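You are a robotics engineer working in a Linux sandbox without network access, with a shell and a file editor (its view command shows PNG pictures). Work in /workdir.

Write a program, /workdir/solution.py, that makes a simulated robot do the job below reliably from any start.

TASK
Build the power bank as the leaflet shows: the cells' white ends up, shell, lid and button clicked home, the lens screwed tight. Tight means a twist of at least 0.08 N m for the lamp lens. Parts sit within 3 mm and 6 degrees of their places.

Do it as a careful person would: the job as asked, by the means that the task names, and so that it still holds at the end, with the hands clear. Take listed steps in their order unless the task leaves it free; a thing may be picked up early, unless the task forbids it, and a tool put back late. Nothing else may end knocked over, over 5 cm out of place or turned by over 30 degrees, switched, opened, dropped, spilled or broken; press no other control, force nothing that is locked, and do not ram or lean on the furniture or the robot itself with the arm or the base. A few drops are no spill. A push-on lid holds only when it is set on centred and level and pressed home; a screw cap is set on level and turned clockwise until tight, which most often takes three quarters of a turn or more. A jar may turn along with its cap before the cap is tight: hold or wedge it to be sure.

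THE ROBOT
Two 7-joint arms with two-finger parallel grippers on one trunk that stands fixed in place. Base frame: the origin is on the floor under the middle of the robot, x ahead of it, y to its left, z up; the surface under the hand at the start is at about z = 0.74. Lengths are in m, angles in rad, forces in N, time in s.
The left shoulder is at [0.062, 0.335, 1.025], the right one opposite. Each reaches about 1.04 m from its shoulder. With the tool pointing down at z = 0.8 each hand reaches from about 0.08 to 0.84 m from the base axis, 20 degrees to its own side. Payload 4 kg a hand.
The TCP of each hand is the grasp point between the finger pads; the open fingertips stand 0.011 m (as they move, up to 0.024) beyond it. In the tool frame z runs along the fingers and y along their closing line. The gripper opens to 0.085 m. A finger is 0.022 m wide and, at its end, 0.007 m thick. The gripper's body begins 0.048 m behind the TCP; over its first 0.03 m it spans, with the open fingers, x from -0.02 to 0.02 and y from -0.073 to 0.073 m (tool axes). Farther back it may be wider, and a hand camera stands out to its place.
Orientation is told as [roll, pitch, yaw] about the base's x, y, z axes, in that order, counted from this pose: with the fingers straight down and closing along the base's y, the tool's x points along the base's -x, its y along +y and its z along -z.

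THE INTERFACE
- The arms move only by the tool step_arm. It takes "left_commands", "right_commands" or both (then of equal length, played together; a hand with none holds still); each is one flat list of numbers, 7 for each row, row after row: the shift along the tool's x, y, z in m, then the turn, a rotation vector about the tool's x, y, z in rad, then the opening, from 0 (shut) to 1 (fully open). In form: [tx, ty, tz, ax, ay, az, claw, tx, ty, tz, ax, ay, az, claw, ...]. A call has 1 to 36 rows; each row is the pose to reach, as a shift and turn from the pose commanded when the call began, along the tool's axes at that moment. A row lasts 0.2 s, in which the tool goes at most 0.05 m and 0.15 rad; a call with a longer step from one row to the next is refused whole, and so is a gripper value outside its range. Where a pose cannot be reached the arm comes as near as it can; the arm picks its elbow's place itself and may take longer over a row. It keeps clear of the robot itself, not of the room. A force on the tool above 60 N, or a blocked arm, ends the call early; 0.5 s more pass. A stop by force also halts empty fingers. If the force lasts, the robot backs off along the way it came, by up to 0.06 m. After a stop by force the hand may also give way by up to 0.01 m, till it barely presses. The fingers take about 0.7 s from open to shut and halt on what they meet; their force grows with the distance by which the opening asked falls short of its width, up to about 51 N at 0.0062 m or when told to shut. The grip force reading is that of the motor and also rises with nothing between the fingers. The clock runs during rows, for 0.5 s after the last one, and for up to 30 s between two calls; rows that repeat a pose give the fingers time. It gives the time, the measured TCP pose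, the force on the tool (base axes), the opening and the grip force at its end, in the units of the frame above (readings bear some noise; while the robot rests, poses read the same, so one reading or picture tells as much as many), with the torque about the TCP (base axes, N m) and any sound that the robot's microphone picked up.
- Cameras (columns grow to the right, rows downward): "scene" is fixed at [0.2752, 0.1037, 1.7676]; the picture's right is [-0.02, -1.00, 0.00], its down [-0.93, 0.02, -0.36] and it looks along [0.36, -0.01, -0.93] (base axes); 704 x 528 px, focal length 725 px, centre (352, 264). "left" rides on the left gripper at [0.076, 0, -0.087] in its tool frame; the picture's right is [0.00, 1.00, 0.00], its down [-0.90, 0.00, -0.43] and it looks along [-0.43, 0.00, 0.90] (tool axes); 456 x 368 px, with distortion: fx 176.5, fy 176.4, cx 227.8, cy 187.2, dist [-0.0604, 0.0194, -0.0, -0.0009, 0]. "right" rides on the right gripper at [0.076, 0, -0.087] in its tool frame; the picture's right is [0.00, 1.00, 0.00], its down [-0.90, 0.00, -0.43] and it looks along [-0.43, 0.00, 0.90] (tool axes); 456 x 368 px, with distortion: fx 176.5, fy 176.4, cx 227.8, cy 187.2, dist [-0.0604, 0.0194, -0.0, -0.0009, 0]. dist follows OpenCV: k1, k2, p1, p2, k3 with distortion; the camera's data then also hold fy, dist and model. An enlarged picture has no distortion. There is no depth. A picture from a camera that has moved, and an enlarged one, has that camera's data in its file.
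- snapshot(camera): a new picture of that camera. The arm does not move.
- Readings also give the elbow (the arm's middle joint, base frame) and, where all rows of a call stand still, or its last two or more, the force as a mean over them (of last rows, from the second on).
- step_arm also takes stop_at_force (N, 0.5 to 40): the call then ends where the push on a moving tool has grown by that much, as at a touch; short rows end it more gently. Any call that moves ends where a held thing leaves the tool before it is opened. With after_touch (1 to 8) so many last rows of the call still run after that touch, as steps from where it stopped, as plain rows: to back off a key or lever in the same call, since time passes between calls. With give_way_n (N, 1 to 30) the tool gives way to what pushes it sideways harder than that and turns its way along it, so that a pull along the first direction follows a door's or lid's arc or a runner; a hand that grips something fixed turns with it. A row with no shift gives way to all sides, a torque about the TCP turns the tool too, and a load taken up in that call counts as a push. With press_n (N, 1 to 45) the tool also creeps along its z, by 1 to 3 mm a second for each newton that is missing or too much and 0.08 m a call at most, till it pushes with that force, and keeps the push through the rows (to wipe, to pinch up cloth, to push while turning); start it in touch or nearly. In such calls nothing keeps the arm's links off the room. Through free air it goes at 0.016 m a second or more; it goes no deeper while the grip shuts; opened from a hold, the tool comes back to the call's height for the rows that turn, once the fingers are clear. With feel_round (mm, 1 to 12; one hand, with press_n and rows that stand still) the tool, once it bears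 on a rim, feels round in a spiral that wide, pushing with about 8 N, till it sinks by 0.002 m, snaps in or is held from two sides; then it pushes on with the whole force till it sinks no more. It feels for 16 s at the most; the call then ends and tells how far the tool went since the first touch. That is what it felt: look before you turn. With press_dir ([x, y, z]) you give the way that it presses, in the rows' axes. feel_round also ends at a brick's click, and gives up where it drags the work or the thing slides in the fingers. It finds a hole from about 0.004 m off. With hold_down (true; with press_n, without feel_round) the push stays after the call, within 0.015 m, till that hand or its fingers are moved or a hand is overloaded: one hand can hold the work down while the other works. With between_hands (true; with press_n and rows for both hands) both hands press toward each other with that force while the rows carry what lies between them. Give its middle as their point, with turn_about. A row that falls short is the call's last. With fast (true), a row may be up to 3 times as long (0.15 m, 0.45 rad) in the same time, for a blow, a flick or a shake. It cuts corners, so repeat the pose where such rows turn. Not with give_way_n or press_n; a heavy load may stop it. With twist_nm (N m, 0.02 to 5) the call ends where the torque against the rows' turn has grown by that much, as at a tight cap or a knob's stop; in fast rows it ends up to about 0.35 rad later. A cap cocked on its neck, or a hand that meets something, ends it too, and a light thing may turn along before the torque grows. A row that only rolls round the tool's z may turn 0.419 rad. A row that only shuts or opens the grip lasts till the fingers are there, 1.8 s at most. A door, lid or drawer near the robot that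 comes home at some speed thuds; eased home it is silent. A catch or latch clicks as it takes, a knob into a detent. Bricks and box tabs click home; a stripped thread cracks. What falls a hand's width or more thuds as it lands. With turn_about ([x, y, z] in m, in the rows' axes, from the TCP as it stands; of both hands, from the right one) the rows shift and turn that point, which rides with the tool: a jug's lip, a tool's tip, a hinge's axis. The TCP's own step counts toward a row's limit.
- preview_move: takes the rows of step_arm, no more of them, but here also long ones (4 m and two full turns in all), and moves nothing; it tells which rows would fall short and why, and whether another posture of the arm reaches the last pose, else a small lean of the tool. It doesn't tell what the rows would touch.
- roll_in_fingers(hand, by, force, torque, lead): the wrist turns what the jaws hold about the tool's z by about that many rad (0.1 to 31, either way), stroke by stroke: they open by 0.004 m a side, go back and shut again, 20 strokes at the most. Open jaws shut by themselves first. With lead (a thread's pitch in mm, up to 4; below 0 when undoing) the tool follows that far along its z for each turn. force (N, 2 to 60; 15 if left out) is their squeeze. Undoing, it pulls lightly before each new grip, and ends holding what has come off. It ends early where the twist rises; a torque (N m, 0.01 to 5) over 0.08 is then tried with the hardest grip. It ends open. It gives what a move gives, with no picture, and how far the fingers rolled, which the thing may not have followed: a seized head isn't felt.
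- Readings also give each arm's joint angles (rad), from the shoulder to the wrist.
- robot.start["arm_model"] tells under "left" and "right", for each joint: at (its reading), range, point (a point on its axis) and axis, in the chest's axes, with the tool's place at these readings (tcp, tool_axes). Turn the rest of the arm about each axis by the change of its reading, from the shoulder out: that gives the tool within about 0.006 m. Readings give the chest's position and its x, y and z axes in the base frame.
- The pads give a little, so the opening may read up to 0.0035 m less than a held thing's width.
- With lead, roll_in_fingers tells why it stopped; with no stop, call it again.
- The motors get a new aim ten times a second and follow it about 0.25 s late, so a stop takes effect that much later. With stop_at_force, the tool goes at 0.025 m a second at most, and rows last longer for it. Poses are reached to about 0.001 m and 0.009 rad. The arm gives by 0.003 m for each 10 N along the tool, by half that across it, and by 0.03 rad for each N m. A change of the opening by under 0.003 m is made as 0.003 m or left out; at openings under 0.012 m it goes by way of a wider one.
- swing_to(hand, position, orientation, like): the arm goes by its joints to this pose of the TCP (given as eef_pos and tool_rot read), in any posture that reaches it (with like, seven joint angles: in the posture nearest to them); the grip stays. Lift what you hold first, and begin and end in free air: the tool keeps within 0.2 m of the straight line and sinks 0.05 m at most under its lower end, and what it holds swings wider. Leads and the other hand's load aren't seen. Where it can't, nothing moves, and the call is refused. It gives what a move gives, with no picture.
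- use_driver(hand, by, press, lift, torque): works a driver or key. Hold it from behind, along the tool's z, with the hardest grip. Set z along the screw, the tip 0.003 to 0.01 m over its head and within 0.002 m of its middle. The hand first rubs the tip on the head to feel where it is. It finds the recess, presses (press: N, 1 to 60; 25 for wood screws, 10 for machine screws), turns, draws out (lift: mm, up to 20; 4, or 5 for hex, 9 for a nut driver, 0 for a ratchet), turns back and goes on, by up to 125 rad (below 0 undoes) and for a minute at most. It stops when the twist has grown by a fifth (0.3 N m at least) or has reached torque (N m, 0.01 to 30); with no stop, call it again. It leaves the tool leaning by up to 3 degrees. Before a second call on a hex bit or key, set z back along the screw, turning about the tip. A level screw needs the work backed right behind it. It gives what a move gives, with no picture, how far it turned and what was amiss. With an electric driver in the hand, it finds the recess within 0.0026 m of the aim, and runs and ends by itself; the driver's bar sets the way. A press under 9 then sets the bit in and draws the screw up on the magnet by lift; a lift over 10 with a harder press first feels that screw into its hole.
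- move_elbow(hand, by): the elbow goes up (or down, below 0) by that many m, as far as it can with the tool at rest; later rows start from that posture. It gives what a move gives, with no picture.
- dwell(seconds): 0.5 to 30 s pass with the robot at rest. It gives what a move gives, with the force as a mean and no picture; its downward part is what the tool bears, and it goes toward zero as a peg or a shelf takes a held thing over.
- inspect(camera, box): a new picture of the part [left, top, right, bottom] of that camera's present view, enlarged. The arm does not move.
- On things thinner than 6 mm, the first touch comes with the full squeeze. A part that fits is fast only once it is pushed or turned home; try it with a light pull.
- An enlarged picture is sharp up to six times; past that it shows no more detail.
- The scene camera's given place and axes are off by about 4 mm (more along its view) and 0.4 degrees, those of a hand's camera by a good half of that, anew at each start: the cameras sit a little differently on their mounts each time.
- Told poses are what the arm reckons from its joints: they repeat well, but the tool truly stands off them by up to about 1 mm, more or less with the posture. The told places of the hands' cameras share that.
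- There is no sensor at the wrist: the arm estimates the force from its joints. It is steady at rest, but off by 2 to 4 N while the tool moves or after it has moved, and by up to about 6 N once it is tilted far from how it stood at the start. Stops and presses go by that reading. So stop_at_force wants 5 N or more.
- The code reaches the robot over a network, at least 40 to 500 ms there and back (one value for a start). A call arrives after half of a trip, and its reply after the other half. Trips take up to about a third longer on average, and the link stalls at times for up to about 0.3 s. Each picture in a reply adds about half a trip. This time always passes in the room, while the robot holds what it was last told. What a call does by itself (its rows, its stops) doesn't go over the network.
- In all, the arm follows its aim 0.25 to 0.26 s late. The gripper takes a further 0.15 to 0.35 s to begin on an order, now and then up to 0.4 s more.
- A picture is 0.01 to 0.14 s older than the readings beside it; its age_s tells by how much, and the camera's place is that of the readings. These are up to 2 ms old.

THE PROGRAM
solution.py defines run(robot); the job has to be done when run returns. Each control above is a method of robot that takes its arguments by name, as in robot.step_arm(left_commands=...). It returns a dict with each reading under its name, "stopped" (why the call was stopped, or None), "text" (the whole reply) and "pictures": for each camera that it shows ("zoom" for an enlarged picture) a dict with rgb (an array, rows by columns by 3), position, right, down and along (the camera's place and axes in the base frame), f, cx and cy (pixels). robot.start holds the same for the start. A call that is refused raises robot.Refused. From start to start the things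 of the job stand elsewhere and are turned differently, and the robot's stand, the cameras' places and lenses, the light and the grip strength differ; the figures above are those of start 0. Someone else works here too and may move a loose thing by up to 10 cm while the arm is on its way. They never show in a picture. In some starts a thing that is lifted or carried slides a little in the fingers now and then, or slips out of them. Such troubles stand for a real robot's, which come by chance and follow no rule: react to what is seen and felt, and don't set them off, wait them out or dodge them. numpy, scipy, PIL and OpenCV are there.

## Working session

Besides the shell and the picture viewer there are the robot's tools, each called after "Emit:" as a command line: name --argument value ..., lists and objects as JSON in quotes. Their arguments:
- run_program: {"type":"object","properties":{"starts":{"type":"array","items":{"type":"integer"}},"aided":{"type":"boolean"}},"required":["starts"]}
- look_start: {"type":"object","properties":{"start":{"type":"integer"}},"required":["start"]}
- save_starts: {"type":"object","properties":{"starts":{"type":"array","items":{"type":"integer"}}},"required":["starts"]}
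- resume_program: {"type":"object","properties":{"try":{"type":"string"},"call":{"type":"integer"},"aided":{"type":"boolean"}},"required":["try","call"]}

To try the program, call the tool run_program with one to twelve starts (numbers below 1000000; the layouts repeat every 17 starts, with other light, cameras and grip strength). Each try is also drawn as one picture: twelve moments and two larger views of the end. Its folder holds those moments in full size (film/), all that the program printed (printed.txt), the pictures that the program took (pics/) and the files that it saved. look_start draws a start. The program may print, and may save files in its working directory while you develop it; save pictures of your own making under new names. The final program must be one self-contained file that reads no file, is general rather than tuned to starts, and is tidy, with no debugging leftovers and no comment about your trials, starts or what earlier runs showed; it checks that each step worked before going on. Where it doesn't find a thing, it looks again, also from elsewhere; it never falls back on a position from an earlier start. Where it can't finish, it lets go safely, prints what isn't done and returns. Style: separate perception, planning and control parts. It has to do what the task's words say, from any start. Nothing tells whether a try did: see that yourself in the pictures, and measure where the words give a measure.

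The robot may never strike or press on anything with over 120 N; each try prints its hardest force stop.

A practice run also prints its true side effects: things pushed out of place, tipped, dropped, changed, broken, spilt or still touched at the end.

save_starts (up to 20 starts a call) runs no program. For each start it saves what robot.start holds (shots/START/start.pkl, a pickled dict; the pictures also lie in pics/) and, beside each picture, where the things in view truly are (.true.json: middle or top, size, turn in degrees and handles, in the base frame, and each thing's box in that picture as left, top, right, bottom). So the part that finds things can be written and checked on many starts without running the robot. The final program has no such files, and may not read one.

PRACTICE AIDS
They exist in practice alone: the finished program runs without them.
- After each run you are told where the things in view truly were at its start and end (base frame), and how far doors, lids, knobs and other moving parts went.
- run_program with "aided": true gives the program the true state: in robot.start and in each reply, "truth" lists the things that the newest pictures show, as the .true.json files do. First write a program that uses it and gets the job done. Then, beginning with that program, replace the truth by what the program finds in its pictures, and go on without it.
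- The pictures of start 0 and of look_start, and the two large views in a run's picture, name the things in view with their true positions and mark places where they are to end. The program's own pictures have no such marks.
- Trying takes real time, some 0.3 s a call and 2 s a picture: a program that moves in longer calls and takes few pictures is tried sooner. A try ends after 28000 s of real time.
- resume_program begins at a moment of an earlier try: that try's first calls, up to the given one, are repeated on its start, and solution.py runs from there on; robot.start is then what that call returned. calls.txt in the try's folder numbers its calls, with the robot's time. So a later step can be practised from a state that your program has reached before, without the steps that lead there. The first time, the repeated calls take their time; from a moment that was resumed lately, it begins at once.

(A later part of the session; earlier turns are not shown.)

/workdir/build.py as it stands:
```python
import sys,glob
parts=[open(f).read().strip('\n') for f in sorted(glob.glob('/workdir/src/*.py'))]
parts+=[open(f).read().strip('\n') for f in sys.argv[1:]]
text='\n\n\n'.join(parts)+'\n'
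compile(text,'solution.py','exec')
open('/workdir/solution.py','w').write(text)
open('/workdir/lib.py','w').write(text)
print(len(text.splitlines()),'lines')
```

```bash
cd /workdir && cat src/g_builder.py
```

```text
class Robot:
    """Both arms at the bench: only one works at a time, and the other is parked."""

    def __init__(self, robot):
        self.link = Link(robot)
        self.arms = {side: Arm(self.link, side) for side in Planner.SIDES}
        self.arm = self.arms["right"]
        self.bench = self.planner = self.load = None

    def set_up(self):
        """Calibrates the cameras, and finds the mat with one hand over each of its ends."""
        views = []
        for stations in ({"right": -0.25, "left": 0.33}, {"right": -0.33, "left": 0.2}, {"left": 0.42, "right": -0.1}):
            for side, y in stations.items():
                arm = self.arms[side]
                arm.swing(self.lookout(y))
                if arm.mount is CAMERA_MOUNT:
                    arm.calibrate()
                views.append(arm.look_wide())
                arm.gains = arm.gains * white_balance(views[-1])
            mat = find_mat(views)
            if mat is not None:
                self.bench = Bench(mat)
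                self.planner = Planner(self.bench, {side: arm.kinematics for side, arm in self.arms.items()})
                self.use("left")
                return
        raise Trouble("the mat is not to be seen")

    @staticmethod
    def lookout(y):
        """A pose high over the bench, with the camera toward its middle."""
        return tool_down([0.5, y, 1.05], np.sign(y) * 90 * DEG)

    def use(self, side):
        if self.arm.side != side:
            self.park()
            self.arm = self.arms[side]
        return self.arm

    def park(self):
        if self.planner:
            self.swing(self.planner.parks[self.arm.side])

    def swing(self, goal):
        """Raises the empty hand and swings it to a high goal, which also undoes any drift of the elbow."""
        arm = self.arm
        arm.move(arm.kinematics.drawn_in(shifted(arm.pose, max(1.02 - arm.pose[2, 3], 0) * Z)))
        arm.swing(goal)

    def travel(self, goal):
        """Takes the working hand and its load to a goal in free air."""
        arm = self.arm
        if arm.wound_up() and not self.load:
            self.swing(self.lookout(0.25 if arm.side == "left" else -0.25))
        reach, opening, path = arm.kinematics.drawn_in, max(arm.opening, arm.width), [arm.pose]
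        for stop, roll in self.planner.route(arm.side, arm.pose, arm.joints, goal, opening, self.load):
            path += arm.line(path[-1], stop, roll=roll)
        stopped = arm.play(map(reach, path[1:] + path[-1:]))
        stopped = stopped or arm.play(map(reach, [*arm.line(arm.pose, goal, pace=0.7), goal, goal]))
        miss = difference(arm.pose, reach(goal))
        if stopped or np.linalg.norm(miss[:3]) > 5 * MM or np.linalg.norm(miss[3:]) > 3 * DEG:
            raise Trouble(stopped or f"the {arm.side} arm did not get to its goal")

    def go_and_look(self, point, height, bearing, slant):
        """Takes a camera to where it sees a point; tells whether one can get there."""
        viewpoint = self.planner.viewpoint(point, height, bearing, slant, self.arm.side)
        if viewpoint:
            self.use(viewpoint[0]).opening = FULL_OPENING
            self.travel(viewpoint[1])
        return bool(viewpoint)


class Scout:
    """Keeps what is known of the bench up to date."""

    LIKELY, SURE, AMPLE_EVIDENCE = 0.48, 0.7, 5.0
    STATIONS = [((x, -30), 0.39) for x in (-300, -100, 100, 300)] + [
        (place, 0.3) for place in [(380, -150), (200, -200), (0, -200), (-200, -200), (-380, -150),
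                                   (-380, 60), (-200, 60), (0, 60), (200, 60), (380, 60)]]

    def __init__(self, robot):
        self.robot, self.bench = robot, robot.bench

    def look(self, point, radius, *subjects):
        """A view round a point, that knows what may hide the subjects in it."""
        view, load = self.robot.arm.look_at(point, radius), self.robot.load
        view.parts = [part for part in self.bench.things(*subjects) if np.linalg.norm((part.middle - point)[:2]) < 0.2]
        view.parts += [replace(load, pose=view.tool @ load.pose)] if load else []
        return view

    def sweep(self, point, radius):
        """Identifies whatever shows round a point and is not known yet; returns the parts that it found."""
        bench, load, found, checked = self.bench, self.robot.load, [], []
        view = self.robot.arm.look(point + box_corners([-radius, -radius, 0], [radius, radius, 0]))
        held = [(view.tool @ load.pose, load.kind.boxes)] if load else []
        masks = colour_masks(view, bench)
        dealt_with = np.linalg.norm(view.on_plane(np.indices(view.size).T, MAT_TOP) - point, axis=-1) > 1.5 * radius
        for _ in range(25):
            known = view.silhouette(held + [part.body for part in bench.things()], 6 * MM)
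            blob = next_blob(view, masks, dealt_with | known)
            if blob is None:
                break
            pixels, middle, kinds = blob
            spot = view.on_plane(middle, MAT_TOP + 0.02)
            suspects = [part for part in bench.loose if part.kind is kinds[0] and part not in checked + found
                        and not part.studied and np.linalg.norm(part.middle - spot) < part.kind.radius + 0.02]
            if suspects:
                checked.append(suspects[0])
                self.check(suspects[0])
                continue
            part = self.make_out(spot, kinds)
            found += [part] if part else []
            shape = view.silhouette([part.body] if part else [], 6 * MM)
            dealt_with |= shape if (shape & pixels).sum() > 0.2 * pixels.sum() else shape | pixels
        return found

    def make_out(self, spot, kinds):
        """Notes and returns the part of one of these kinds that rests at a spot; if none does, notes the spot."""
        kinds = [kind for kind in kinds if kind is CELL or not any(part.kind is kind for part in self.bench.built)]
        if not kinds:
            return None
        view = self.look(spot, 0.012 + 1.3 * max(kind.radius for kind in kinds))
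        fit = identify(view, self.bench, kinds, spot)
        if fit.support < self.LIKELY:
            self.bench.puzzles.append((spot, kinds))
            return None
        part = replace(fit.parts[0], doubtful=fit.support < self.SURE or fit.parts[0].upside_down)
        tell_apart([view], part)
        self.bench.add(part)
        return part

    def sweep_at(self, station, height):
        point = apply(self.bench.mat, np.r_[station, 0] * MM)
        if self.robot.go_and_look(point, height, 90 * DEG * np.sign(station[0] + 1), 8 * DEG):
            self.sweep(point, 0.5 * height)

    def survey(self):
        """Finds what is on the bench, and the holder above all."""
        for station in self.STATIONS:
            if station in self.STATIONS[:4] or not self.bench.built:
                self.sweep_at(*station)
        if not self.bench.built:
            raise Trouble("the holder is not to be seen")

    def study(self, kind, spot, spread=15 * MM):
        """Looks from three sides for a part that may lie about a spot in any attitude; tells whether it is there."""
        bench, radius = self.bench, spread + 0.6 * kind.radius
        hints = [part for part in bench.loose if part.doubtful and np.linalg.norm(part.middle - spot) < kind.radius]
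        views = [self.look(spot, radius + kind.radius + 6 * MM, *hints) for bearing in np.array([180, 70, -70]) * DEG
                 if self.robot.go_and_look(spot, 0.22, bearing, 22 * DEG)]
        guesses = [part for part in hints if part.kind is kind]
        fit = locate(views, bench, kind, spot, radius, guesses) if views else Fit([])
        bench.puzzles = [(other, [k for k in kinds if k is not kind or np.linalg.norm(other - spot) > 25 * MM])
                         for other, kinds in bench.puzzles]
        if fit.support < self.LIKELY:
            return False
        sure = fit.support > 0.56 and fit.evidence > self.AMPLE_EVIDENCE * len(views)
        part = Part(kind, fit.pose, doubtful=not sure, studied=sure)
        tell_apart(views, part)
        bench.loose = [other for other in bench.loose if other not in hints]
        bench.add(part)
        return sure

    def follow_leads(self, kind, leads, studied):
        """Studies each spot not studied yet, until a part of this kind turns up; tells whether one did."""
        for spot in leads:
            if all(np.linalg.norm(spot - other) > 25 * MM for other in studied):
                studied.append(spot)
                if self.study(kind, spot):
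                    return True
        return False

    def seek_near(self, kind, last_seen):
        """Seeks a part that was moved or has fallen: round where it was last seen, and round the build if near it."""
        point, build = np.r_[last_seen[:2], MAT_TOP], self.bench.built[-1].middle
        if self.robot.go_and_look(point, 0.32, np.pi, 15 * DEG):
            for part in self.sweep(point, 0.15):
                part.doubtful |= part.kind is kind
        leads = sorted(self.bench.leads(kind), key=lambda lead: np.linalg.norm(lead - point))
        if not self.follow_leads(kind, [lead for lead in leads if np.linalg.norm(lead - point) < 0.2], []):
            if not self.study(kind, point + 0.02 * Z, 40 * MM) and np.linalg.norm((build - point)[:2]) < 0.18:
                self.study(kind, (build + self.bench.built[0].middle) / 2, 65 * MM)

    def find(self, kind):
        """The loose parts of a kind. If none is known for sure, one is sought all over the bench."""
        def known(doubtful=False):
            return [part for part in self.bench.loose if part.kind is kind and part.doubtful == doubtful]

        studied = []
        for station in [None, *self.STATIONS]:
            if station and not known():
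                self.sweep_at(*station)
            if not known():
                self.follow_leads(kind, self.bench.leads(kind), studied)
        if not known() + known(doubtful=True):
            raise Trouble(f"no {kind.name} is to be seen")
        return known() or known(doubtful=True)

    def check(self, part):
        """Looks closely at a loose part and brings its pose up to date; returns the view, or None if it is gone."""
        view = self.look(part.middle, 0.012 + 1.2 * part.kind.radius, part)
        if view.shows(part.skin).mean() < 0.35:
            part.doubtful = not part.studied
            return view
        fit = kept = vetted([view], refine([view], [part], slack((2, 2, 0.7), 1.5)))
        if part.studied and kept.support > self.LIKELY and alike(kept.parts[0], part, 7 * MM, 15 * DEG):
            tell_apart([view], part)
            return view
        fresh = identify(view, self.bench, [part.kind], part.middle)
        if fresh.parts:
            toppled = not alike(Part(part.kind, aligned(fresh.parts[0], part.pose)), part, np.inf, 45 * DEG)
            margin = -0.1 if toppled and kept.support > self.SURE else 0.05
            fit = kept if kept.support > fresh.support + margin else fresh
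        if fit.support < self.LIKELY:
            self.bench.loose.remove(part)
            return None
        seen = Part(part.kind, aligned(fit.parts[0], part.pose))
        part.told_apart &= alike(seen, part, 9 * MM, 15 * DEG)
        part.pose, part.studied = seen.pose, False
        part.doubtful = fit.support < self.SURE or part.upside_down
        tell_apart([view], part)
        self.bench.add(part)
        return view

    def examine(self, part):
        """Looks at a part from its sides until it is clear which way round it is."""
        views, facing = [], part.pose[:3, 1 if abs(part.pose[2, 1]) < 0.7 else 0]
        bearings = np.arctan2(facing[1], facing[0]) + np.array([0, 180, 90, 270]) * DEG
        for bearing in [*sorted(bearings[:2], key=np.cos), *sorted(bearings[2:], key=np.cos)]:
            if part.told_apart or part not in self.bench.loose:
                break
            if self.robot.go_and_look(part.middle, 0.25, bearing, 30 * DEG):
                views += filter(None, [self.check(part)])
        if views:
            tell_apart(views, part)

    def check_load(self):
        """Measures how the part sits in the fingers."""
        arm, load = self.robot.arm, self.robot.load
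        view = arm.look_at(apply(arm.pose, load.middle), 0.01 + 1.1 * load.kind.radius)
        fit = fit_held(view, replace(load, pose=view.tool @ load.pose))
        if fit.support < self.LIKELY:
            raise Trouble(f"the {load.kind.name} does not show in the fingers")
        load.pose = inverse(view.tool) @ aligned(fit.parts[0], view.tool @ load.pose)

    def check_built(self, part):
        """Fits a part of the build, along with the close-fitting parts on it."""
        built = self.bench.built
        group = [part] + [other for other in built[built.index(part) + 1:] if other.kind is not CELL]
        view = self.look(part.middle, 0.008 + 1.1 * part.kind.radius, *group)
        return polish([view], group, slack((2, 2, 0.5), (0.3, 0.3, 2)))

    def confirm(self, part):
        """Whether a part that was just built in shows in its place, from where the hand is or else from elsewhere."""
        for bearing in (None, np.pi, np.pi / 2, -np.pi / 2):
            if bearing is None or self.robot.go_and_look(part.middle, 0.2, bearing, 10 * DEG):
                fit = self.check_built(part)
                if fit.support > 0.55 and alike(fit.parts[0], part, 3 * MM, 6 * DEG):
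                    return True
        return False


class Builder:
    """Takes the leaflet's steps one by one."""

    SQUEEZE, PATIENCE = 7 * MM, 30
    TIGHT, THREAD_PITCH, MOST_TURN = 0.15, 1 * MM, 30.0

    def __init__(self, robot):
        self.robot, self.bench, self.planner, self.scout = robot, robot.bench, robot.planner, Scout(robot)
        self.missed, self.to_press, self.found_in_place = [], False, None

    def steps_left(self):
        return STEPS[max(len(self.bench.built) - 1 - self.to_press, 0):]

    def build(self):
        self.scout.survey()
        effort = Counter()
        while self.steps_left():
            seat = self.steps_left()[0]
            effort[seat] += 1
            if effort[seat] > self.PATIENCE:
                raise Failure(f"the {seat.kind.name} could not be built in")
            try:
                self.advance(seat)
            except Trouble as trouble:
                print(f"{seat.kind.name}: {trouble}")
                effort[seat] += 2
                self.let_go(self.robot.arm.width + 8 * MM)

    def advance(self, seat):
        """Does the next thing toward filling a seat: one carry, or the press that fastens the part there.

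        A part that has fallen into its seat is left there, unless that has been tried and did not do.
        """
        if self.to_press:
            return self.press_home(self.bench.built[-1], seat.press_gap)
        parts = self.candidates(seat.kind)
        may_stay = self.clicked(seat) or seat.fastening in (None, "press") and seat is not self.found_in_place
        for part in parts:
            if may_stay and part.told_apart and self.bench.in_seat(part, seat):
                self.bench.loose.remove(part)
                self.found_in_place = seat
                return self.note_built(seat)
        leg = self.reach_for(parts, seat) if parts else None
        if leg:
            self.carry(leg, seat)

    def clicked(self, seat):
        """Whether a seat is one that clicks, and has been heard to since a part was last taken up."""
        return seat.fastening in ("push", "press") and self.robot.link.snapped

    def note_built(self, seat):
        """Counts a part as built in; one that is not fastened has to be seen in its place for that."""
        self.bench.built.append(Part(seat.kind, seat.on(self.bench.built_in(seat.base).pose)))
        fastened = seat.fastening == "screw" or self.clicked(seat)
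        if not fastened and not self.scout.confirm(self.bench.built[-1]):
            self.write_off(self.bench.built[-1])
            raise Trouble("it does not show in its place")
        self.bench.drop_spares(seat.kind)
        self.to_press = seat.fastening == "press" and not fastened

    def write_off(self, part):
        """Takes a part, and those after it, off the list of what is built in, to be sought where they were."""
        while part in self.bench.built:
            lost = self.bench.built.pop()
            self.missed.insert(0, (lost.kind, lost.middle))
        self.to_press = False

    def candidates(self, kind):
        """Seeks what has gone missing; returns loose parts of a kind, at least one of which has been looked at well."""
        while self.missed:
            self.scout.seek_near(*self.missed.pop())
        parts = self.scout.find(kind)
        if any(part.told_apart or part.upside_down for part in parts):
            return parts
        self.scout.examine(parts[0])
        if parts[0] in self.bench.loose:
            return parts[:1]
        self.missed.append((kind, parts[0].middle))
        return []

    def reach_for(self, parts, seat):
        """Plans the next carry and takes the hand over its part. Returns it if all is still as planned there."""
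        leg = self.planner.next_leg(parts, seat)
        if leg is None:
            self.bench.loose.clear()
            self.scout.survey()
            raise Trouble("there is no way to take it")
        self.robot.use(leg.side).opening = leg.grip.opening
        self.robot.travel(leg.tool @ make_pose(-Planner.HOVER * Z))
        part, planned = leg.part, replace(leg.part)
        if self.scout.check(part) is None:
            self.missed.append((planned.kind, planned.middle))
            return None
        self.scout.sweep(np.r_[part.middle[:2], MAT_TOP], 0.08)
        news = part not in self.bench.loose or part.told_apart != planned.told_apart or part.doubtful > planned.doubtful
        as_planned = alike(part, planned, 4 * MM, 6 * DEG) and self.planner.is_clear(leg, part.pose @ leg.spin)
        return leg if as_planned and not news else None

    def carry(self, leg, seat):
        self.robot.link.snapped, self.found_in_place = False, None
        self.take(leg)
        try:
            if leg.ending != "seating":
                return self.set_down(leg, leg.goal)
            self.put_in(leg, seat)
        except Trouble:
            self.put_back(leg)
            if leg.ending == "seating" and seat.base is COVER and not self.scout.confirm(self.bench.built_in(COVER)):
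                self.write_off(self.bench.built_in(COVER))
            raise
        self.note_built(seat)

    def put_back(self, leg):
        """Stands a part that is still held where it came from; one that is not, is to be sought below the fingers."""
        for _ in range(3):
            if self.holding(leg.grip):
                try:
                    return self.set_down(leg, leg.part.pose @ leg.spin, unseen=True)
                except Trouble as trouble:
                    print(f"{leg.part.kind.name}: {trouble}")
        if self.holding(leg.grip):
            self.robot.arm.feel_to(shifted(self.robot.arm.pose, -0.25 * Z), near=0.0, speed=0.025)
        self.missed.append((leg.part.kind, self.robot.arm.pose[:3, 3]))

    def holding(self, grip):
        least = max(grip.width - 4.5 * MM, 0.4 * grip.width)
        return self.robot.load is not None and least < self.robot.arm.width < grip.width + 2.5 * MM

    def take(self, leg):
        arm, name = self.robot.arm, leg.part.kind.name
        arm.move(leg.tool @ make_pose((5 * MM - Planner.HOVER) * Z))
        if not arm.feel_to(leg.tool, near=2.5 * MM, speed=0.025):
            raise Trouble(f"the fingers met something on their way to the {name}")
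        arm.set_opening(leg.grip.width - self.SQUEEZE)
        self.robot.load = Part(leg.part.kind, inverse(leg.grip.tool), leg.part.told_apart)
        self.bench.loose.remove(leg.part)
        if not self.holding(leg.grip) or arm.move(shifted(arm.pose, 0.02 * Z), pace=0.3):
            self.missed.append((leg.part.kind, leg.part.middle))
            raise Trouble(f"the fingers did not get hold of the {name}")

    def let_go(self, gap):
        arm = self.robot.arm
        arm.set_opening(gap)
        self.robot.load = None
        arm.move(arm.kinematics.drawn_in(arm.pose @ make_pose(-Planner.HOVER * Z)), pace=0.4)

    def set_down(self, leg, goal, unseen=False):
        """Stands the load on the bench."""
        arm, load = self.robot.arm, self.robot.load
        spot, will_tip = apply(goal, load.kind.middle), leg.ending == "tipping" or 0.1 < abs(goal[2, 2]) < 0.99
        self.robot.travel(shifted(goal @ inverse(load.pose), 0.06 * Z))
        if not unseen:
            self.scout.sweep(np.r_[spot[:2], MAT_TOP], 0.08)
            has_room = self.bench.has_room(replace(load, pose=goal), self.bench.loose, 0)
            if not (has_room and self.planner.is_clear(leg, goal)):
                raise Trouble("something has come to where it was to be set down")
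            if not will_tip:
                self.scout.check_load()
        tool = goal @ inverse(load.pose)
        arm.move(shifted(tool, 0.02 * Z), pace=0.4)
        arm.feel_to(shifted(tool, -2 * MM * Z), near=5 * MM)
        arm.move(shifted(arm.pose, 1 * MM * Z))
        self.let_go(leg.grip.opening)
        if will_tip:
            self.missed.append((load.kind, spot))
        else:
            self.bench.add(replace(load, pose=goal))

    def put_in(self, leg, seat):
        """Lowers the load into its seat, fastens it if that is done while it is held, and lets go of it."""
        arm, base = self.robot.arm, self.bench.built_in(seat.base)
        spin = inverse(seat.on(base.pose)) @ leg.goal
        above = self.bench.top_of_build() + 10 * MM
        for _ in range(3):
            goal = self.line_up(seat, base, spin, above)
            tool = goal @ inverse(self.robot.load.pose)
            seated = arm.feel_to(shifted(tool, (seat.rest - 3 * MM) * Z), near=5.5 * MM)
            if not (self.holding(leg.grip) or self.clicked(seat)):
                raise Trouble("it has slipped out of the fingers")
            if seated and seat.fastening == "push":
                seated = arm.press_until_click()
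            elif seated and seat.fastening == "screw":
                seated = self.screw_tight(goal, leg.grip)
            if seated or self.clicked(seat):
                return self.let_go(leg.grip.width + 8 * MM)
            arm.move(shifted(arm.pose, (above - goal[2, 3] + tool[2, 3] - arm.pose[2, 3]) * Z), pace=0.3)
        raise Trouble("it does not go into its seat")

    def line_up(self, seat, base, spin, above):
        """Measures the build and the load, and holds the load at a height over its seat; returns the load's goal."""
        arm, load = self.robot.arm, self.robot.load

        def over(goal):
            return shifted(goal, (above - goal[2, 3]) * Z) @ inverse(load.pose)

        self.robot.travel(self.planner.look_past_load(arm.side, over(seat.on(base.pose) @ spin), arm.width, load))
        goal = seat.on(self.measure_base(base)) @ spin
        self.robot.travel(shifted(over(goal), 8 * MM * Z))
        self.scout.check_load()
        if angle_between(over(goal)[:3, 2], -Z) > 8 * DEG:
            raise Trouble("it has swung in the fingers")
        arm.move(over(goal), pace=0.3)
        return goal

    def measure_base(self, base):
        """Updates the build's pose from the part that the next one goes on; returns that part's as this arm sees it."""
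        fit = self.scout.check_built(base)
        if fit.support < Scout.LIKELY:
            raise Trouble(f"the {base.kind.name} does not show where it was")
        level = make_pose([*fit.pose[:2, 3], base.pose[2, 3]], turn(np.arctan2(fit.pose[1, 0], fit.pose[0, 0]) * Z))
        motion = level @ inverse(base.pose)
        for part in self.bench.built:
            part.pose = motion @ part.pose
        return shifted(level, np.clip(fit.pose[2, 3] - level[2, 3], -1.5 * MM, 1.5 * MM) * Z)

    def screw_tight(self, goal, grip):
        """Takes a new, level grip on the seated load and screws it down. If it binds early or never, undoes it."""
        arm = self.robot.arm
        arm.set_opening(grip.width + 8 * MM)
        arm.move(shifted(goal @ grip.tool, 2 * MM * Z), pace=0.2)
        turned, stopped = arm.screw(self.MOST_TURN, self.TIGHT, self.THREAD_PITCH)
        if "torque" in stopped and turned > 2 * np.pi:
            return True
        if "come off" not in arm.screw(-self.MOST_TURN, 2 * self.TIGHT, self.THREAD_PITCH)[1]:
            self.let_go(grip.width + 8 * MM)
            raise Failure("the lens is stuck on its thread")
        arm.set_opening(grip.width - self.SQUEEZE)
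        self.robot.load.pose = inverse(grip.tool)
        return False

    def press_home(self, part, gap):
        """Presses on a part's top with the fingertips until it clicks."""
        arm = self.robot.arm
        top = part.pose[2, 3] + (14.7 * MM if part.kind is LID else part.kind.high[2])
        yaw = np.arctan2(arm.pose[1, 1], arm.pose[0, 1]) - 90 * DEG
        tool = tool_down([*part.pose[:2, 3], top + fingertip(gap)], yaw)
        for _ in range(3):
            if not self.robot.link.snapped:
                arm.set_opening(gap)
                self.robot.travel(shifted(tool, 8 * MM * Z))
                arm.feel_to(shifted(tool, -2 * MM * Z), near=5 * MM)
                arm.press_until_click()
                arm.move(shifted(tool, Planner.HOVER * Z), pace=0.4)
                arm.set_opening(FULL_OPENING)
        self.to_press = False
        if not self.robot.link.snapped:
            self.write_off(part)
            raise Trouble("it did not click home")


def run(robot):
    robot, builder = Robot(robot), None
    try:
        robot.set_up()
        builder = Builder(robot)
        builder.build()
    except (Trouble, Failure) as reason:
        steps = builder.steps_left() if builder else STEPS
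        print(f"Stopped: {reason}. Not done: {', '.join(seat.kind.name for seat in steps)}.")
    try:
        robot.park()
    except Trouble as trouble:
        print(f"The hand could not be parked: {trouble}.")
```

```bash
cd /workdir && python3 build.py && awk 'length>120' solution.py | wc -l && grep -n -i "truth\|pickle\|open(\|debug\|trace" solution.py | head; cp solution.py tmp/solution_plain_036.py; rm -rf tmp/src_036; cp -r src tmp/src_036
```

```text
2177 lines
0
776:    best = max(poses, key=lambda other: np.trace(other[:3, :3].T @ pose[:3, :3]))
```

Emit:
run_program --starts '[136,137,138,139,140,141,142,143,144,145,146,147]'

```text
start 136: the program ran to its end; ended at 1637 s after 791 calls; force stops 0; side effects: none; picture: runs/036_start136/film.png
truly, at the start (base frame, m): lithium cell middle [0.587, 0.458, 0.778], turned -87.0 degrees; lithium cell middle [0.518, -0.009, 0.778], turned -137.0 degrees; lithium cell middle [0.522, 0.434, 0.778], turned 77.0 degrees; lithium cell middle [0.616, 0.251, 0.778], turned -112.0 degrees; lithium cell middle [0.742, 0.118, 0.778], turned -96.0 degrees; lithium cell middle [0.694, 0.437, 0.778], turned 158.0 degrees; contact cover middle [0.74, 0.315, 0.755], turned -104.0 degrees; charging board middle [0.735, -0.03, 0.759], turned -90.0 degrees; power bank shell middle [0.615, -0.035, 0.783], turned -94.0 degrees; power bank lid middle [0.758, -0.204, 0.756], turned 164.0 degrees; power button middle [0.523, -0.179, 0.753], turned -148.0 degrees; lamp lens middle [0.644, -0.192, 0.755], turned -164.0 degrees; cell holder middle [0.645, 0.13, 0.756], turned -90.0 degrees; green work mat middle [0.66, 0.13, 0.747], turned -90.0 degrees
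truly, at the end (base frame, m): lithium cell middle [0.657, 0.105, 0.783], turned 169.0 degrees; lithium cell middle [0.634, 0.129, 0.783], turned -107.0 degrees; lithium cell middle [0.721, 0.733, 0.749], turned 65.0 degrees; lithium cell middle [0.657, 0.13, 0.783], turned -125.0 degrees; lithium cell middle [0.657, 0.153, 0.783], turned 160.0 degrees; lithium cell middle [0.633, 0.105, 0.783], turned -173.0 degrees; contact cover middle [0.74, 0.315, 0.755], turned -104.0 degrees; charging board middle [0.735, -0.03, 0.759], turned -90.0 degrees; power bank shell middle [0.615, -0.035, 0.783], turned -94.0 degrees; power bank lid middle [0.758, -0.204, 0.756], turned 164.0 degrees; power button middle [0.523, -0.179, 0.753], turned -148.0 degrees; lamp lens middle [0.644, -0.192, 0.755], turned -164.0 degrees; white plug middle [0.427, 0.719, 0.751], turned -90.0 degrees; mini computer middle [0.542, 0.747, 0.774], turned -90.0 degrees; white lead middle [0.333, 0.765, 0.749]
cell: the fingers did not get hold of the cell
cell: stopped in row 8 (left hand): the held thing left the tool; the commanded pose is now the measured one
cell: the fingers did not get hold of the cell
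cell: stopped in row 12 (left hand): the held thing left the tool; the commanded pose is now the measured one
cell: no cell is to be seen
cell: no cell is to be seen
cell: no cell is to be seen
cell: no cell is to be seen
cell: no cell is to be seen
cell: no cell is to be seen
cell: no cell is to be seen
cell: no cell is to be seen
cell: no cell is to be seen
Stopped: the cell could not be built in. Not done: cell, cover, board, shell, lid, lens, button.

start 137: the program ran to its end; ended at 1097 s after 446 calls; force stops 0; side effects: none; picture: runs/036_start137/film.png
truly, at the start (base frame, m): lithium cell middle [0.606, 0.177, 0.778], turned 77.0 degrees; lithium cell middle [0.587, 0.121, 0.778], turned 165.0 degrees; lithium cell middle [0.5, 0.356, 0.772], turned 136.0 degrees; lithium cell middle [0.731, 0.006, 0.778], turned -134.0 degrees; lithium cell middle [0.747, 0.095, 0.778], turned 179.0 degrees; lithium cell middle [0.695, 0.339, 0.778], turned 107.0 degrees; contact cover middle [0.769, 0.199, 0.755], turned 44.0 degrees; charging board middle [0.735, -0.08, 0.759], turned -90.0 degrees; power bank shell middle [0.615, -0.085, 0.783], turned -94.0 degrees; power bank lid middle [0.744, -0.215, 0.756], turned 168.0 degrees; power button middle [0.532, -0.259, 0.747], turned 67.0 degrees; lamp lens middle [0.553, 0.064, 0.755], turned -152.0 degrees; cell holder middle [0.645, 0.08, 0.756], turned -90.0 degrees; green work mat middle [0.66, 0.08, 0.747], turned -90.0 degrees
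truly, at the end (base frame, m): lithium cell middle [0.634, 0.104, 0.783], turned 41.0 degrees; lithium cell middle [0.634, 0.08, 0.783], turned -180.0 degrees; lithium cell middle [0.657, 0.08, 0.783], turned 102.0 degrees; lithium cell middle [0.634, 0.056, 0.783], turned -60.0 degrees; lithium cell middle [0.657, 0.056, 0.783], turned 106.0 degrees; lithium cell middle [0.657, 0.104, 0.783], turned 17.0 degrees; contact cover middle [0.645, 0.08, 0.818], turned -90.0 degrees; power bank shell middle [0.645, 0.08, 0.795], turned -90.0 degrees; power bank lid middle [0.645, 0.08, 0.838], turned -90.0 degrees; power button middle [0.645, 0.053, 0.844], turned 180.0 degrees; lamp lens middle [0.645, 0.103, 0.852], turned -151.0 degrees; white plug middle [0.427, 0.669, 0.751], turned -90.0 degrees; mini computer middle [0.542, 0.697, 0.774], turned -90.0 degrees; white lead middle [0.333, 0.715, 0.749]
cover: the fingers did not get hold of the cover

start 138: the program ran to its end; ended at 1591 s after 701 calls; force stops 0; side effects: none; picture: runs/036_start138/film.png
truly, at the start (base frame, m): lithium cell middle [0.428, 0.212, 0.749], turned -91.0 degrees; lithium cell middle [0.51, -0.149, 0.778], turned 161.0 degrees; lithium cell middle [0.484, 0.054, 0.778], turned 152.0 degrees; lithium cell middle [0.75, 0.042, 0.778], turned 120.0 degrees; lithium cell middle [0.621, 0.121, 0.778], turned -26.0 degrees; lithium cell middle [0.632, 0.228, 0.778], turned -99.0 degrees; contact cover middle [0.707, -0.049, 0.755], turned -39.0 degrees; charging board middle [0.685, -0.23, 0.759], turned -90.0 degrees; power bank shell middle [0.611, -0.283, 0.774], turned 96.0 degrees; power bank lid middle [0.629, -0.403, 0.756], turned -37.0 degrees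; power button middle [0.48, -0.301, 0.753], turned 157.0 degrees; lamp lens middle [0.531, -0.078, 0.755], turned 40.0 degrees; cell holder middle [0.595, -0.07, 0.756], turned -90.0 degrees; green work mat middle [0.61, -0.07, 0.747], turned -90.0 degrees; power bank leaflet middle [0.877, -0.14, 0.873], turned -90.0 degrees; mini computer middle [0.492, 0.547, 0.774], turned -90.0 degrees
truly, at the end (base frame, m): lithium cell middle [0.584, -0.093, 0.783], turned 101.0 degrees; lithium cell middle [0.607, -0.07, 0.783], turned 164.0 degrees; lithium cell middle [0.585, -0.07, 0.783], turned 104.0 degrees; lithium cell middle [0.584, -0.046, 0.783], turned -72.0 degrees; lithium cell middle [0.607, -0.046, 0.783], turned -127.0 degrees; lithium cell middle [0.608, -0.094, 0.783], turned -69.0 degrees; contact cover middle [0.596, -0.07, 0.818], turned 90.0 degrees; charging board middle [0.596, -0.07, 0.825], turned 90.0 degrees; power bank shell middle [0.596, -0.07, 0.795], turned 90.0 degrees; power bank lid middle [0.596, -0.07, 0.838], turned -90.0 degrees; power button middle [0.596, -0.097, 0.844], turned 180.0 degrees; lamp lens middle [0.596, -0.047, 0.852], turned 66.0 degrees; mini computer middle [0.492, 0.547, 0.774], turned -90.0 degrees; white plug middle [0.377, 0.519, 0.751], turned -90.0 degrees; white lead middle [0.284, 0.565, 0.749]; brown work mat middle [0.38, 0.775, 0.747], turned -90.0 degrees
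cell: stopped in row 5 (left hand): the held thing left the tool; the commanded pose is now the measured one
cell: the fingers did not get hold of the cell
cell: stopped in row 5 (left hand): the held thing left the tool; the commanded pose is now the measured one
board: stopped in row 11 (right hand): the held thing left the tool; the commanded pose is now the measured one
lid: stopped in row 4 (right hand): the held thing left the tool; the commanded pose is now the measured one

start 139: the program ran to its end; ended at 1124 s after 427 calls; force stops 0; side effects: none; picture: runs/036_start139/film.png
truly, at the start (base frame, m): lithium cell middle [0.463, 0.356, 0.778], turned -161.0 degrees; lithium cell middle [0.53, 0.448, 0.778], turned -130.0 degrees; lithium cell middle [0.532, 0.191, 0.778], turned -20.0 degrees; lithium cell middle [0.706, 0.095, 0.778], turned -45.0 degrees; lithium cell middle [0.667, 0.251, 0.778], turned 96.0 degrees; lithium cell middle [0.706, 0.383, 0.778], turned 11.0 degrees; contact cover middle [0.732, 0.274, 0.755], turned 83.0 degrees; charging board middle [0.685, -0.03, 0.759], turned -90.0 degrees; power bank shell middle [0.565, -0.08, 0.774], turned 135.0 degrees; power bank lid middle [0.719, -0.167, 0.756], turned -166.0 degrees; power button middle [0.45, -0.138, 0.749], turned -113.0 degrees; lamp lens middle [0.606, -0.211, 0.752], turned 45.0 degrees; cell holder middle [0.595, 0.13, 0.756], turned -90.0 degrees; green work mat middle [0.61, 0.13, 0.747], turned -90.0 degrees; power bank leaflet middle [0.884, 0.142, 0.873], turned -89.0 degrees
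truly, at the end (base frame, m): lithium cell middle [0.607, 0.106, 0.783], turned 109.0 degrees; lithium cell middle [0.584, 0.107, 0.783], turned -101.0 degrees; lithium cell middle [0.585, 0.154, 0.783], turned -51.0 degrees; lithium cell middle [0.584, 0.13, 0.783], turned -29.0 degrees; lithium cell middle [0.607, 0.13, 0.783], turned 83.0 degrees; lithium cell middle [0.607, 0.154, 0.783], turned -79.0 degrees; contact cover middle [0.596, 0.13, 0.818], turned -90.0 degrees; charging board middle [0.596, 0.13, 0.825], turned -90.0 degrees; power bank shell middle [0.596, 0.13, 0.795], turned -90.0 degrees; power bank lid middle [0.596, 0.13, 0.838], turned -90.0 degrees; power button middle [0.595, 0.103, 0.844], turned 179.0 degrees; lamp lens middle [0.596, 0.153, 0.852], turned 55.0 degrees; mini computer middle [0.492, 0.747, 0.774], turned -90.0 degrees; white plug middle [0.377, 0.719, 0.751], turned -90.0 degrees; white lead middle [0.283, 0.765, 0.749]; white plug middle [0.377, 0.811, 0.751], turned -90.0 degrees

start 140: the program ran to its end; ended at 1191 s after 459 calls; force stops 0; side effects: none; picture: runs/036_start140/film.png
truly, at the start (base frame, m): lithium cell middle [0.546, -0.153, 0.778], turned 162.0 degrees; lithium cell middle [0.576, 0.231, 0.778], turned 134.0 degrees; lithium cell middle [0.576, 0.016, 0.778], turned -45.0 degrees; lithium cell middle [0.719, -0.105, 0.778], turned 100.0 degrees; lithium cell middle [0.684, 0.09, 0.778], turned 14.0 degrees; lithium cell middle [0.666, 0.266, 0.778], turned 144.0 degrees; contact cover middle [0.753, 0.06, 0.755], turned 167.0 degrees; charging board middle [0.735, -0.18, 0.759], turned -90.0 degrees; power bank shell middle [0.624, -0.134, 0.774], turned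 -82.0 degrees; power bank lid middle [0.731, -0.346, 0.756], turned -118.0 degrees; power button middle [0.542, -0.366, 0.747], turned -167.0 degrees; lamp lens middle [0.582, -0.317, 0.755], turned 116.0 degrees; cell holder middle [0.645, -0.02, 0.756], turned -90.0 degrees; green work mat middle [0.66, -0.02, 0.747], turned -90.0 degrees
truly, at the end (base frame, m): lithium cell middle [0.657, -0.019, 0.783], turned 178.0 degrees; lithium cell middle [0.657, 0.005, 0.783], turned 58.0 degrees; lithium cell middle [0.634, 0.004, 0.783], turned -63.0 degrees; lithium cell middle [0.656, -0.043, 0.783], turned 177.0 degrees; lithium cell middle [0.634, -0.02, 0.783], turned 41.0 degrees; lithium cell middle [0.633, -0.043, 0.783], turned -171.0 degrees; contact cover middle [0.645, -0.019, 0.818], turned 90.0 degrees; power bank shell middle [0.645, -0.019, 0.795], turned 90.0 degrees; power bank lid middle [0.645, -0.019, 0.838], turned -90.0 degrees; power button middle [0.645, -0.046, 0.844], turned 180.0 degrees; lamp lens middle [0.646, 0.004, 0.852], turned 145.0 degrees; white plug middle [0.427, 0.569, 0.751], turned -90.0 degrees; mini computer middle [0.542, 0.597, 0.774], turned -90.0 degrees; white lead middle [0.333, 0.615, 0.749]; brown work mat middle [0.43, 0.825, 0.747], turned -90.0 degrees
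cell: stopped in row 4 (left hand): the held thing left the tool; the commanded pose is now the measured one
shell: the left arm did not get to its goal
shell: the left arm did not get to its goal
shell: the left arm did not get to its goal

start 141: the program ran to its end; ended at 941 s after 462 calls; force stops 0; side effects: none; picture: runs/036_start141/film.png
truly, at the start (base frame, m): lithium cell middle [0.502, 0.219, 0.778], turned 95.0 degrees; lithium cell middle [0.428, 0.482, 0.749], turned 83.0 degrees; lithium cell middle [0.47, 0.344, 0.778], turned -174.0 degrees; lithium cell middle [0.752, -0.026, 0.778], turned -47.0 degrees; lithium cell middle [0.632, 0.039, 0.778], turned 99.0 degrees; lithium cell middle [0.716, 0.386, 0.778], turned 79.0 degrees; contact cover middle [0.718, 0.159, 0.755], turned 121.0 degrees; charging board middle [0.685, -0.03, 0.759], turned -90.0 degrees; power bank shell middle [0.565, -0.035, 0.783], turned -94.0 degrees; power bank lid middle [0.74, -0.173, 0.756], turned -172.0 degrees; power button middle [0.507, -0.106, 0.753], turned 71.0 degrees; lamp lens middle [0.496, 0.076, 0.755], turned 90.0 degrees; cell holder middle [0.595, 0.13, 0.756], turned -90.0 degrees; green work mat middle [0.61, 0.13, 0.747], turned -90.0 degrees; power bank leaflet middle [0.875, 0.13, 0.873], turned -90.0 degrees
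truly, at the end (base frame, m): lithium cell middle [0.608, 0.153, 0.783], turned 19.0 degrees; lithium cell middle [0.585, 0.105, 0.783], turned 124.0 degrees; lithium cell middle [0.585, 0.129, 0.783], turned -174.0 degrees; lithium cell middle [0.607, 0.129, 0.783], turned 112.0 degrees; lithium cell middle [0.607, 0.106, 0.783], turned -9.0 degrees; contact cover middle [0.596, 0.129, 0.818], turned 90.0 degrees; charging board middle [0.596, 0.13, 0.825], turned -90.0 degrees; power bank shell middle [0.596, 0.129, 0.795], turned -90.0 degrees; power bank lid middle [0.596, 0.129, 0.838], turned -90.0 degrees; power button middle [0.596, 0.102, 0.844], turned 90.0 degrees; lamp lens middle [0.596, 0.152, 0.852], turned 90.0 degrees; mini computer middle [0.492, 0.747, 0.774], turned -90.0 degrees
cell: the fingers did not get hold of the cell

start 142: the program ran to its end; ended at 1116 s after 539 calls; force stops 0; side effects: none; picture: runs/036_start142/film.png
truly, at the start (base frame, m): lithium cell middle [0.547, -0.056, 0.778], turned 27.0 degrees; lithium cell middle [0.562, 0.448, 0.749], turned 4.0 degrees; lithium cell middle [0.527, 0.248, 0.778], turned 72.0 degrees; lithium cell middle [0.712, 0.001, 0.778], turned 148.0 degrees; lithium cell middle [0.673, 0.237, 0.778], turned 149.0 degrees; lithium cell middle [0.626, 0.349, 0.778], turned -25.0 degrees; contact cover middle [0.753, 0.27, 0.755], turned 99.0 degrees; charging board middle [0.735, -0.08, 0.759], turned -90.0 degrees; power bank shell middle [0.635, -0.044, 0.774], turned -157.0 degrees; power bank lid middle [0.79, -0.257, 0.755], turned 160.0 degrees; power button middle [0.529, -0.205, 0.753], turned 35.0 degrees; lamp lens middle [0.679, -0.226, 0.755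], turned 148.0 degrees; cell holder middle [0.645, 0.08, 0.756], turned -90.0 degrees; green work mat middle [0.66, 0.08, 0.747], turned -90.0 degrees
truly, at the end (base frame, m): lithium cell middle [0.634, 0.08, 0.783], turned 73.0 degrees; lithium cell middle [0.634, 0.104, 0.783], turned -101.0 degrees; lithium cell middle [0.657, 0.055, 0.783], turned -4.0 degrees; lithium cell middle [0.657, 0.08, 0.783], turned 134.0 degrees; lithium cell middle [0.657, 0.103, 0.783], turned -115.0 degrees; contact cover middle [0.646, 0.08, 0.818], turned 90.0 degrees; power bank shell middle [0.646, 0.08, 0.795], turned -90.0 degrees; power bank lid middle [0.646, 0.08, 0.838], turned -90.0 degrees; power button middle [0.646, 0.053, 0.844], turned 90.0 degrees; lamp lens middle [0.646, 0.103, 0.852], turned -180.0 degrees; white plug middle [0.427, 0.669, 0.751], turned -90.0 degrees; mini computer middle [0.542, 0.697, 0.774], turned -90.0 degrees; white lead middle [0.333, 0.715, 0.749]; white plug middle [0.427, 0.761, 0.751], turned -90.0 degrees
cover: stopped in row 9 (left hand): the held thing left the tool; the commanded pose is now the measured one
shell: stopped in row 5 (left hand): the held thing left the tool; the commanded pose is now the measured one

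start 143: the program ran to its end; ended at 950 s after 425 calls; force stops 0; side effects: none; picture: runs/036_start143/film.png
truly, at the start (base frame, m): lithium cell middle [0.558, 0.18, 0.778], turned -74.0 degrees; lithium cell middle [0.516, 0.259, 0.778], turned 58.0 degrees; lithium cell middle [0.561, 0.07, 0.778], turned 37.0 degrees; lithium cell middle [0.71, 0.027, 0.778], turned 155.0 degrees; lithium cell middle [0.681, 0.145, 0.778], turned -104.0 degrees; lithium cell middle [0.709, 0.219, 0.778], turned 55.0 degrees; contact cover middle [0.784, 0.125, 0.755], turned -94.0 degrees; charging board middle [0.735, -0.18, 0.759], turned -90.0 degrees; power bank shell middle [0.619, -0.126, 0.774], turned 109.0 degrees; power bank lid middle [0.514, -0.178, 0.756], turned 155.0 degrees; power button middle [0.47, -0.326, 0.747], turned 111.0 degrees; lamp lens middle [0.78, -0.316, 0.755], turned -166.0 degrees; cell holder middle [0.645, -0.02, 0.756], turned -90.0 degrees; green work mat middle [0.66, -0.02, 0.747], turned -90.0 degrees; mini computer middle [0.542, 0.597, 0.774], turned -90.0 degrees; white plug middle [0.427, 0.569, 0.751], turned -90.0 degrees
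truly, at the end (base frame, m): lithium cell middle [0.657, -0.044, 0.783], turned -30.0 degrees; lithium cell middle [0.634, -0.02, 0.783], turned 73.0 degrees; lithium cell middle [0.634, -0.044, 0.783], turned 36.0 degrees; lithium cell middle [0.634, 0.005, 0.783], turned 140.0 degrees; lithium cell middle [0.657, -0.02, 0.783], turned -119.0 degrees; lithium cell middle [0.658, 0.004, 0.783], turned -19.0 degrees; contact cover middle [0.646, -0.02, 0.818], turned -90.0 degrees; charging board middle [0.646, -0.02, 0.825], turned -90.0 degrees; power bank shell middle [0.646, -0.02, 0.795], turned 90.0 degrees; power bank lid middle [0.646, -0.02, 0.838], turned -90.0 degrees; power button middle [0.646, -0.047, 0.844], turned 90.0 degrees; lamp lens middle [0.646, 0.003, 0.852], turned -134.0 degrees; white plug middle [0.427, 0.569, 0.751], turned -90.0 degrees; mini computer middle [0.542, 0.597, 0.774], turned -90.0 degrees; white plug middle [0.427, 0.661, 0.751], turned -90.0 degrees; white lead middle [0.334, 0.615, 0.749]

start 144: the program ran to its end; ended at 1053 s after 480 calls; force stops 0; side effects: none; picture: runs/036_start144/film.png
truly, at the start (base frame, m): lithium cell middle [0.589, 0.117, 0.778], turned -76.0 degrees; lithium cell middle [0.523, 0.359, 0.778], turned -168.0 degrees; lithium cell middle [0.555, 0.406, 0.778], turned 92.0 degrees; lithium cell middle [0.665, 0.199, 0.778], turned -54.0 degrees; lithium cell middle [0.741, 0.016, 0.778], turned 128.0 degrees; lithium cell middle [0.599, 0.334, 0.778], turned 47.0 degrees; contact cover middle [0.772, 0.179, 0.755], turned 117.0 degrees; charging board middle [0.735, -0.08, 0.759], turned -90.0 degrees; power bank shell middle [0.631, -0.023, 0.774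], turned -28.0 degrees; power bank lid middle [0.722, -0.239, 0.756], turned -66.0 degrees; power button middle [0.454, -0.135, 0.747], turned 164.0 degrees; lamp lens middle [0.797, -0.221, 0.755], turned -41.0 degrees; cell holder middle [0.645, 0.08, 0.756], turned -90.0 degrees; green work mat middle [0.66, 0.08, 0.747], turned -90.0 degrees
truly, at the end (base frame, m): lithium cell middle [0.657, 0.103, 0.783], turned -150.0 degrees; lithium cell middle [0.634, 0.079, 0.783], turned -168.0 degrees; lithium cell middle [0.658, 0.055, 0.783], turned -13.0 degrees; lithium cell middle [0.657, 0.08, 0.783], turned -69.0 degrees; lithium cell middle [0.634, 0.055, 0.783], turned -155.0 degrees; lithium cell middle [0.634, 0.103, 0.783], turned 2.0 degrees; contact cover middle [0.646, 0.079, 0.818], turned 90.0 degrees; power bank shell middle [0.646, 0.08, 0.795], turned -90.0 degrees; power bank lid middle [0.646, 0.08, 0.838], turned -90.0 degrees; power button middle [0.646, 0.053, 0.844], turned -90.0 degrees; lamp lens middle [0.646, 0.103, 0.852], turned 20.0 degrees; white plug middle [0.427, 0.669, 0.751], turned -90.0 degrees; mini computer middle [0.542, 0.697, 0.774], turned -90.0 degrees; white lead middle [0.333, 0.715, 0.749]; white plug middle [0.427, 0.761, 0.751], turned -90.0 degrees

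start 145: the program ran to its end; ended at 904 s after 390 calls; force stops 0; side effects: none; picture: runs/036_start145/film.png
truly, at the start (base frame, m): lithium cell middle [0.483, 0.202, 0.778], turned -15.0 degrees; lithium cell middle [0.524, 0.38, 0.778], turned 31.0 degrees; lithium cell middle [0.526, 0.131, 0.778], turned -171.0 degrees; lithium cell middle [0.627, 0.23, 0.778], turned 70.0 degrees; lithium cell middle [0.582, 0.218, 0.778], turned -170.0 degrees; lithium cell middle [0.706, 0.345, 0.778], turned 105.0 degrees; contact cover middle [0.677, 0.114, 0.755], turned 86.0 degrees; charging board middle [0.685, -0.08, 0.759], turned -90.0 degrees; power bank shell middle [0.598, -0.061, 0.774], turned 36.0 degrees; power bank lid middle [0.655, -0.229, 0.756], turned 46.0 degrees; power button middle [0.38, -0.132, 0.747], turned 79.0 degrees; lamp lens middle [0.499, -0.099, 0.755], turned 135.0 degrees; cell holder middle [0.595, 0.08, 0.756], turned -90.0 degrees; green work mat middle [0.61, 0.08, 0.747], turned -90.0 degrees; power bank leaflet middle [0.878, 0.088, 0.873], turned -91.0 degrees
truly, at the end (base frame, m): lithium cell middle [0.607, 0.056, 0.783], turned -89.0 degrees; lithium cell middle [0.584, 0.056, 0.783], turned 76.0 degrees; lithium cell middle [0.584, 0.104, 0.783], turned 172.0 degrees; lithium cell middle [0.584, 0.08, 0.783], turned 84.0 degrees; lithium cell middle [0.607, 0.08, 0.783], turned 177.0 degrees; lithium cell middle [0.607, 0.104, 0.783], turned 17.0 degrees; contact cover middle [0.596, 0.08, 0.818], turned -90.0 degrees; charging board middle [0.596, 0.079, 0.825], turned -90.0 degrees; power bank shell middle [0.595, 0.08, 0.795], turned 90.0 degrees; power bank lid middle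 [0.595, 0.08, 0.838], turned -90.0 degrees; power button middle [0.595, 0.053, 0.844], turned 90.0 degrees; lamp lens middle [0.595, 0.103, 0.852], turned 151.0 degrees; mini computer middle [0.492, 0.697, 0.774], turned -90.0 degrees; white plug middle [0.377, 0.669, 0.751], turned -90.0 degrees; white plug middle [0.377, 0.761, 0.751], turned -90.0 degrees; white lead middle [0.283, 0.715, 0.749]

start 146: the program ran to its end; ended at 920 s after 443 calls; force stops 0; side effects: none; picture: runs/036_start146/film.png
truly, at the start (base frame, m): lithium cell middle [0.523, 0.015, 0.778], turned -88.0 degrees; lithium cell middle [0.5, 0.085, 0.778], turned -101.0 degrees; lithium cell middle [0.451, 0.196, 0.772], turned 30.0 degrees; lithium cell middle [0.704, -0.054, 0.778], turned 8.0 degrees; lithium cell middle [0.636, 0.098, 0.778], turned 3.0 degrees; lithium cell middle [0.563, 0.392, 0.749], turned -180.0 degrees; contact cover middle [0.694, 0.126, 0.755], turned 93.0 degrees; charging board middle [0.685, -0.13, 0.759], turned -90.0 degrees; power bank shell middle [0.598, -0.139, 0.774], turned -15.0 degrees; power bank lid middle [0.525, -0.057, 0.756], turned 179.0 degrees; power button middle [0.515, -0.267, 0.753], turned -95.0 degrees; lamp lens middle [0.5, -0.145, 0.755], turned -67.0 degrees; cell holder middle [0.595, 0.03, 0.756], turned -90.0 degrees; green work mat middle [0.61, 0.03, 0.747], turned -90.0 degrees
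truly, at the end (base frame, m): lithium cell middle [0.608, 0.006, 0.783], turned -29.0 degrees; lithium cell middle [0.585, 0.031, 0.783], turned -71.0 degrees; lithium cell middle [0.608, 0.031, 0.783], turned 0.0 degrees; lithium cell middle [0.608, 0.054, 0.783], turned -73.0 degrees; lithium cell middle [0.585, 0.055, 0.783], turned -169.0 degrees; contact cover middle [0.597, 0.031, 0.818], turned 90.0 degrees; charging board middle [0.597, 0.031, 0.825], turned -90.0 degrees; power bank shell middle [0.596, 0.031, 0.795], turned 90.0 degrees; power bank lid middle [0.596, 0.031, 0.838], turned -90.0 degrees; power button middle [0.596, 0.004, 0.844], turned -90.0 degrees; lamp lens middle [0.596, 0.054, 0.852], turned -48.0 degrees; mini computer middle [0.492, 0.647, 0.774], turned -90.0 degrees; white plug middle [0.377, 0.619, 0.751], turned -90.0 degrees; white lead middle [0.284, 0.665, 0.749]

start 147: the program ran to its end; ended at 1130 s after 533 calls; force stops 0; side effects: none; picture: runs/036_start147/film.png
truly, at the start (base frame, m): lithium cell middle [0.472, -0.074, 0.749], turned -90.0 degrees; lithium cell middle [0.581, 0.109, 0.778], turned -83.0 degrees; lithium cell middle [0.553, 0.354, 0.778], turned 31.0 degrees; lithium cell middle [0.633, 0.147, 0.778], turned -73.0 degrees; lithium cell middle [0.748, 0.154, 0.778], turned -2.0 degrees; lithium cell middle [0.617, 0.302, 0.778], turned 170.0 degrees; contact cover middle [0.743, 0.29, 0.755], turned -68.0 degrees; charging board middle [0.735, -0.08, 0.759], turned -90.0 degrees; power bank shell middle [0.731, 0.034, 0.774], turned 85.0 degrees; power bank lid middle [0.788, -0.252, 0.755], turned 165.0 degrees; power button middle [0.494, -0.25, 0.747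], turned 100.0 degrees; lamp lens middle [0.799, -0.18, 0.755], turned 145.0 degrees; cell holder middle [0.645, 0.08, 0.756], turned -90.0 degrees; green work mat middle [0.66, 0.08, 0.747], turned -90.0 degrees
truly, at the end (base frame, m): lithium cell middle [0.634, 0.104, 0.783], turned 48.0 degrees; lithium cell middle [0.657, 0.079, 0.783], turned -82.0 degrees; lithium cell middle [0.634, 0.055, 0.783], turned 75.0 degrees; lithium cell middle [0.635, 0.079, 0.783], turned -58.0 degrees; lithium cell middle [0.657, 0.056, 0.783], turned -48.0 degrees; lithium cell middle [0.658, 0.103, 0.783], turned 80.0 degrees; contact cover middle [0.646, 0.079, 0.818], turned -90.0 degrees; charging board middle [0.645, 0.079, 0.825], turned -90.0 degrees; power bank shell middle [0.646, 0.08, 0.795], turned -90.0 degrees; power bank lid middle [0.646, 0.08, 0.838], turned -90.0 degrees; power button middle [0.646, 0.053, 0.844], turned -90.0 degrees; lamp lens middle [0.646, 0.103, 0.852], turned -153.0 degrees; white plug middle [0.427, 0.669, 0.751], turned -90.0 degrees; mini computer middle [0.542, 0.697, 0.774], turned -90.0 degrees; white lead middle [0.333, 0.715, 0.749]
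```

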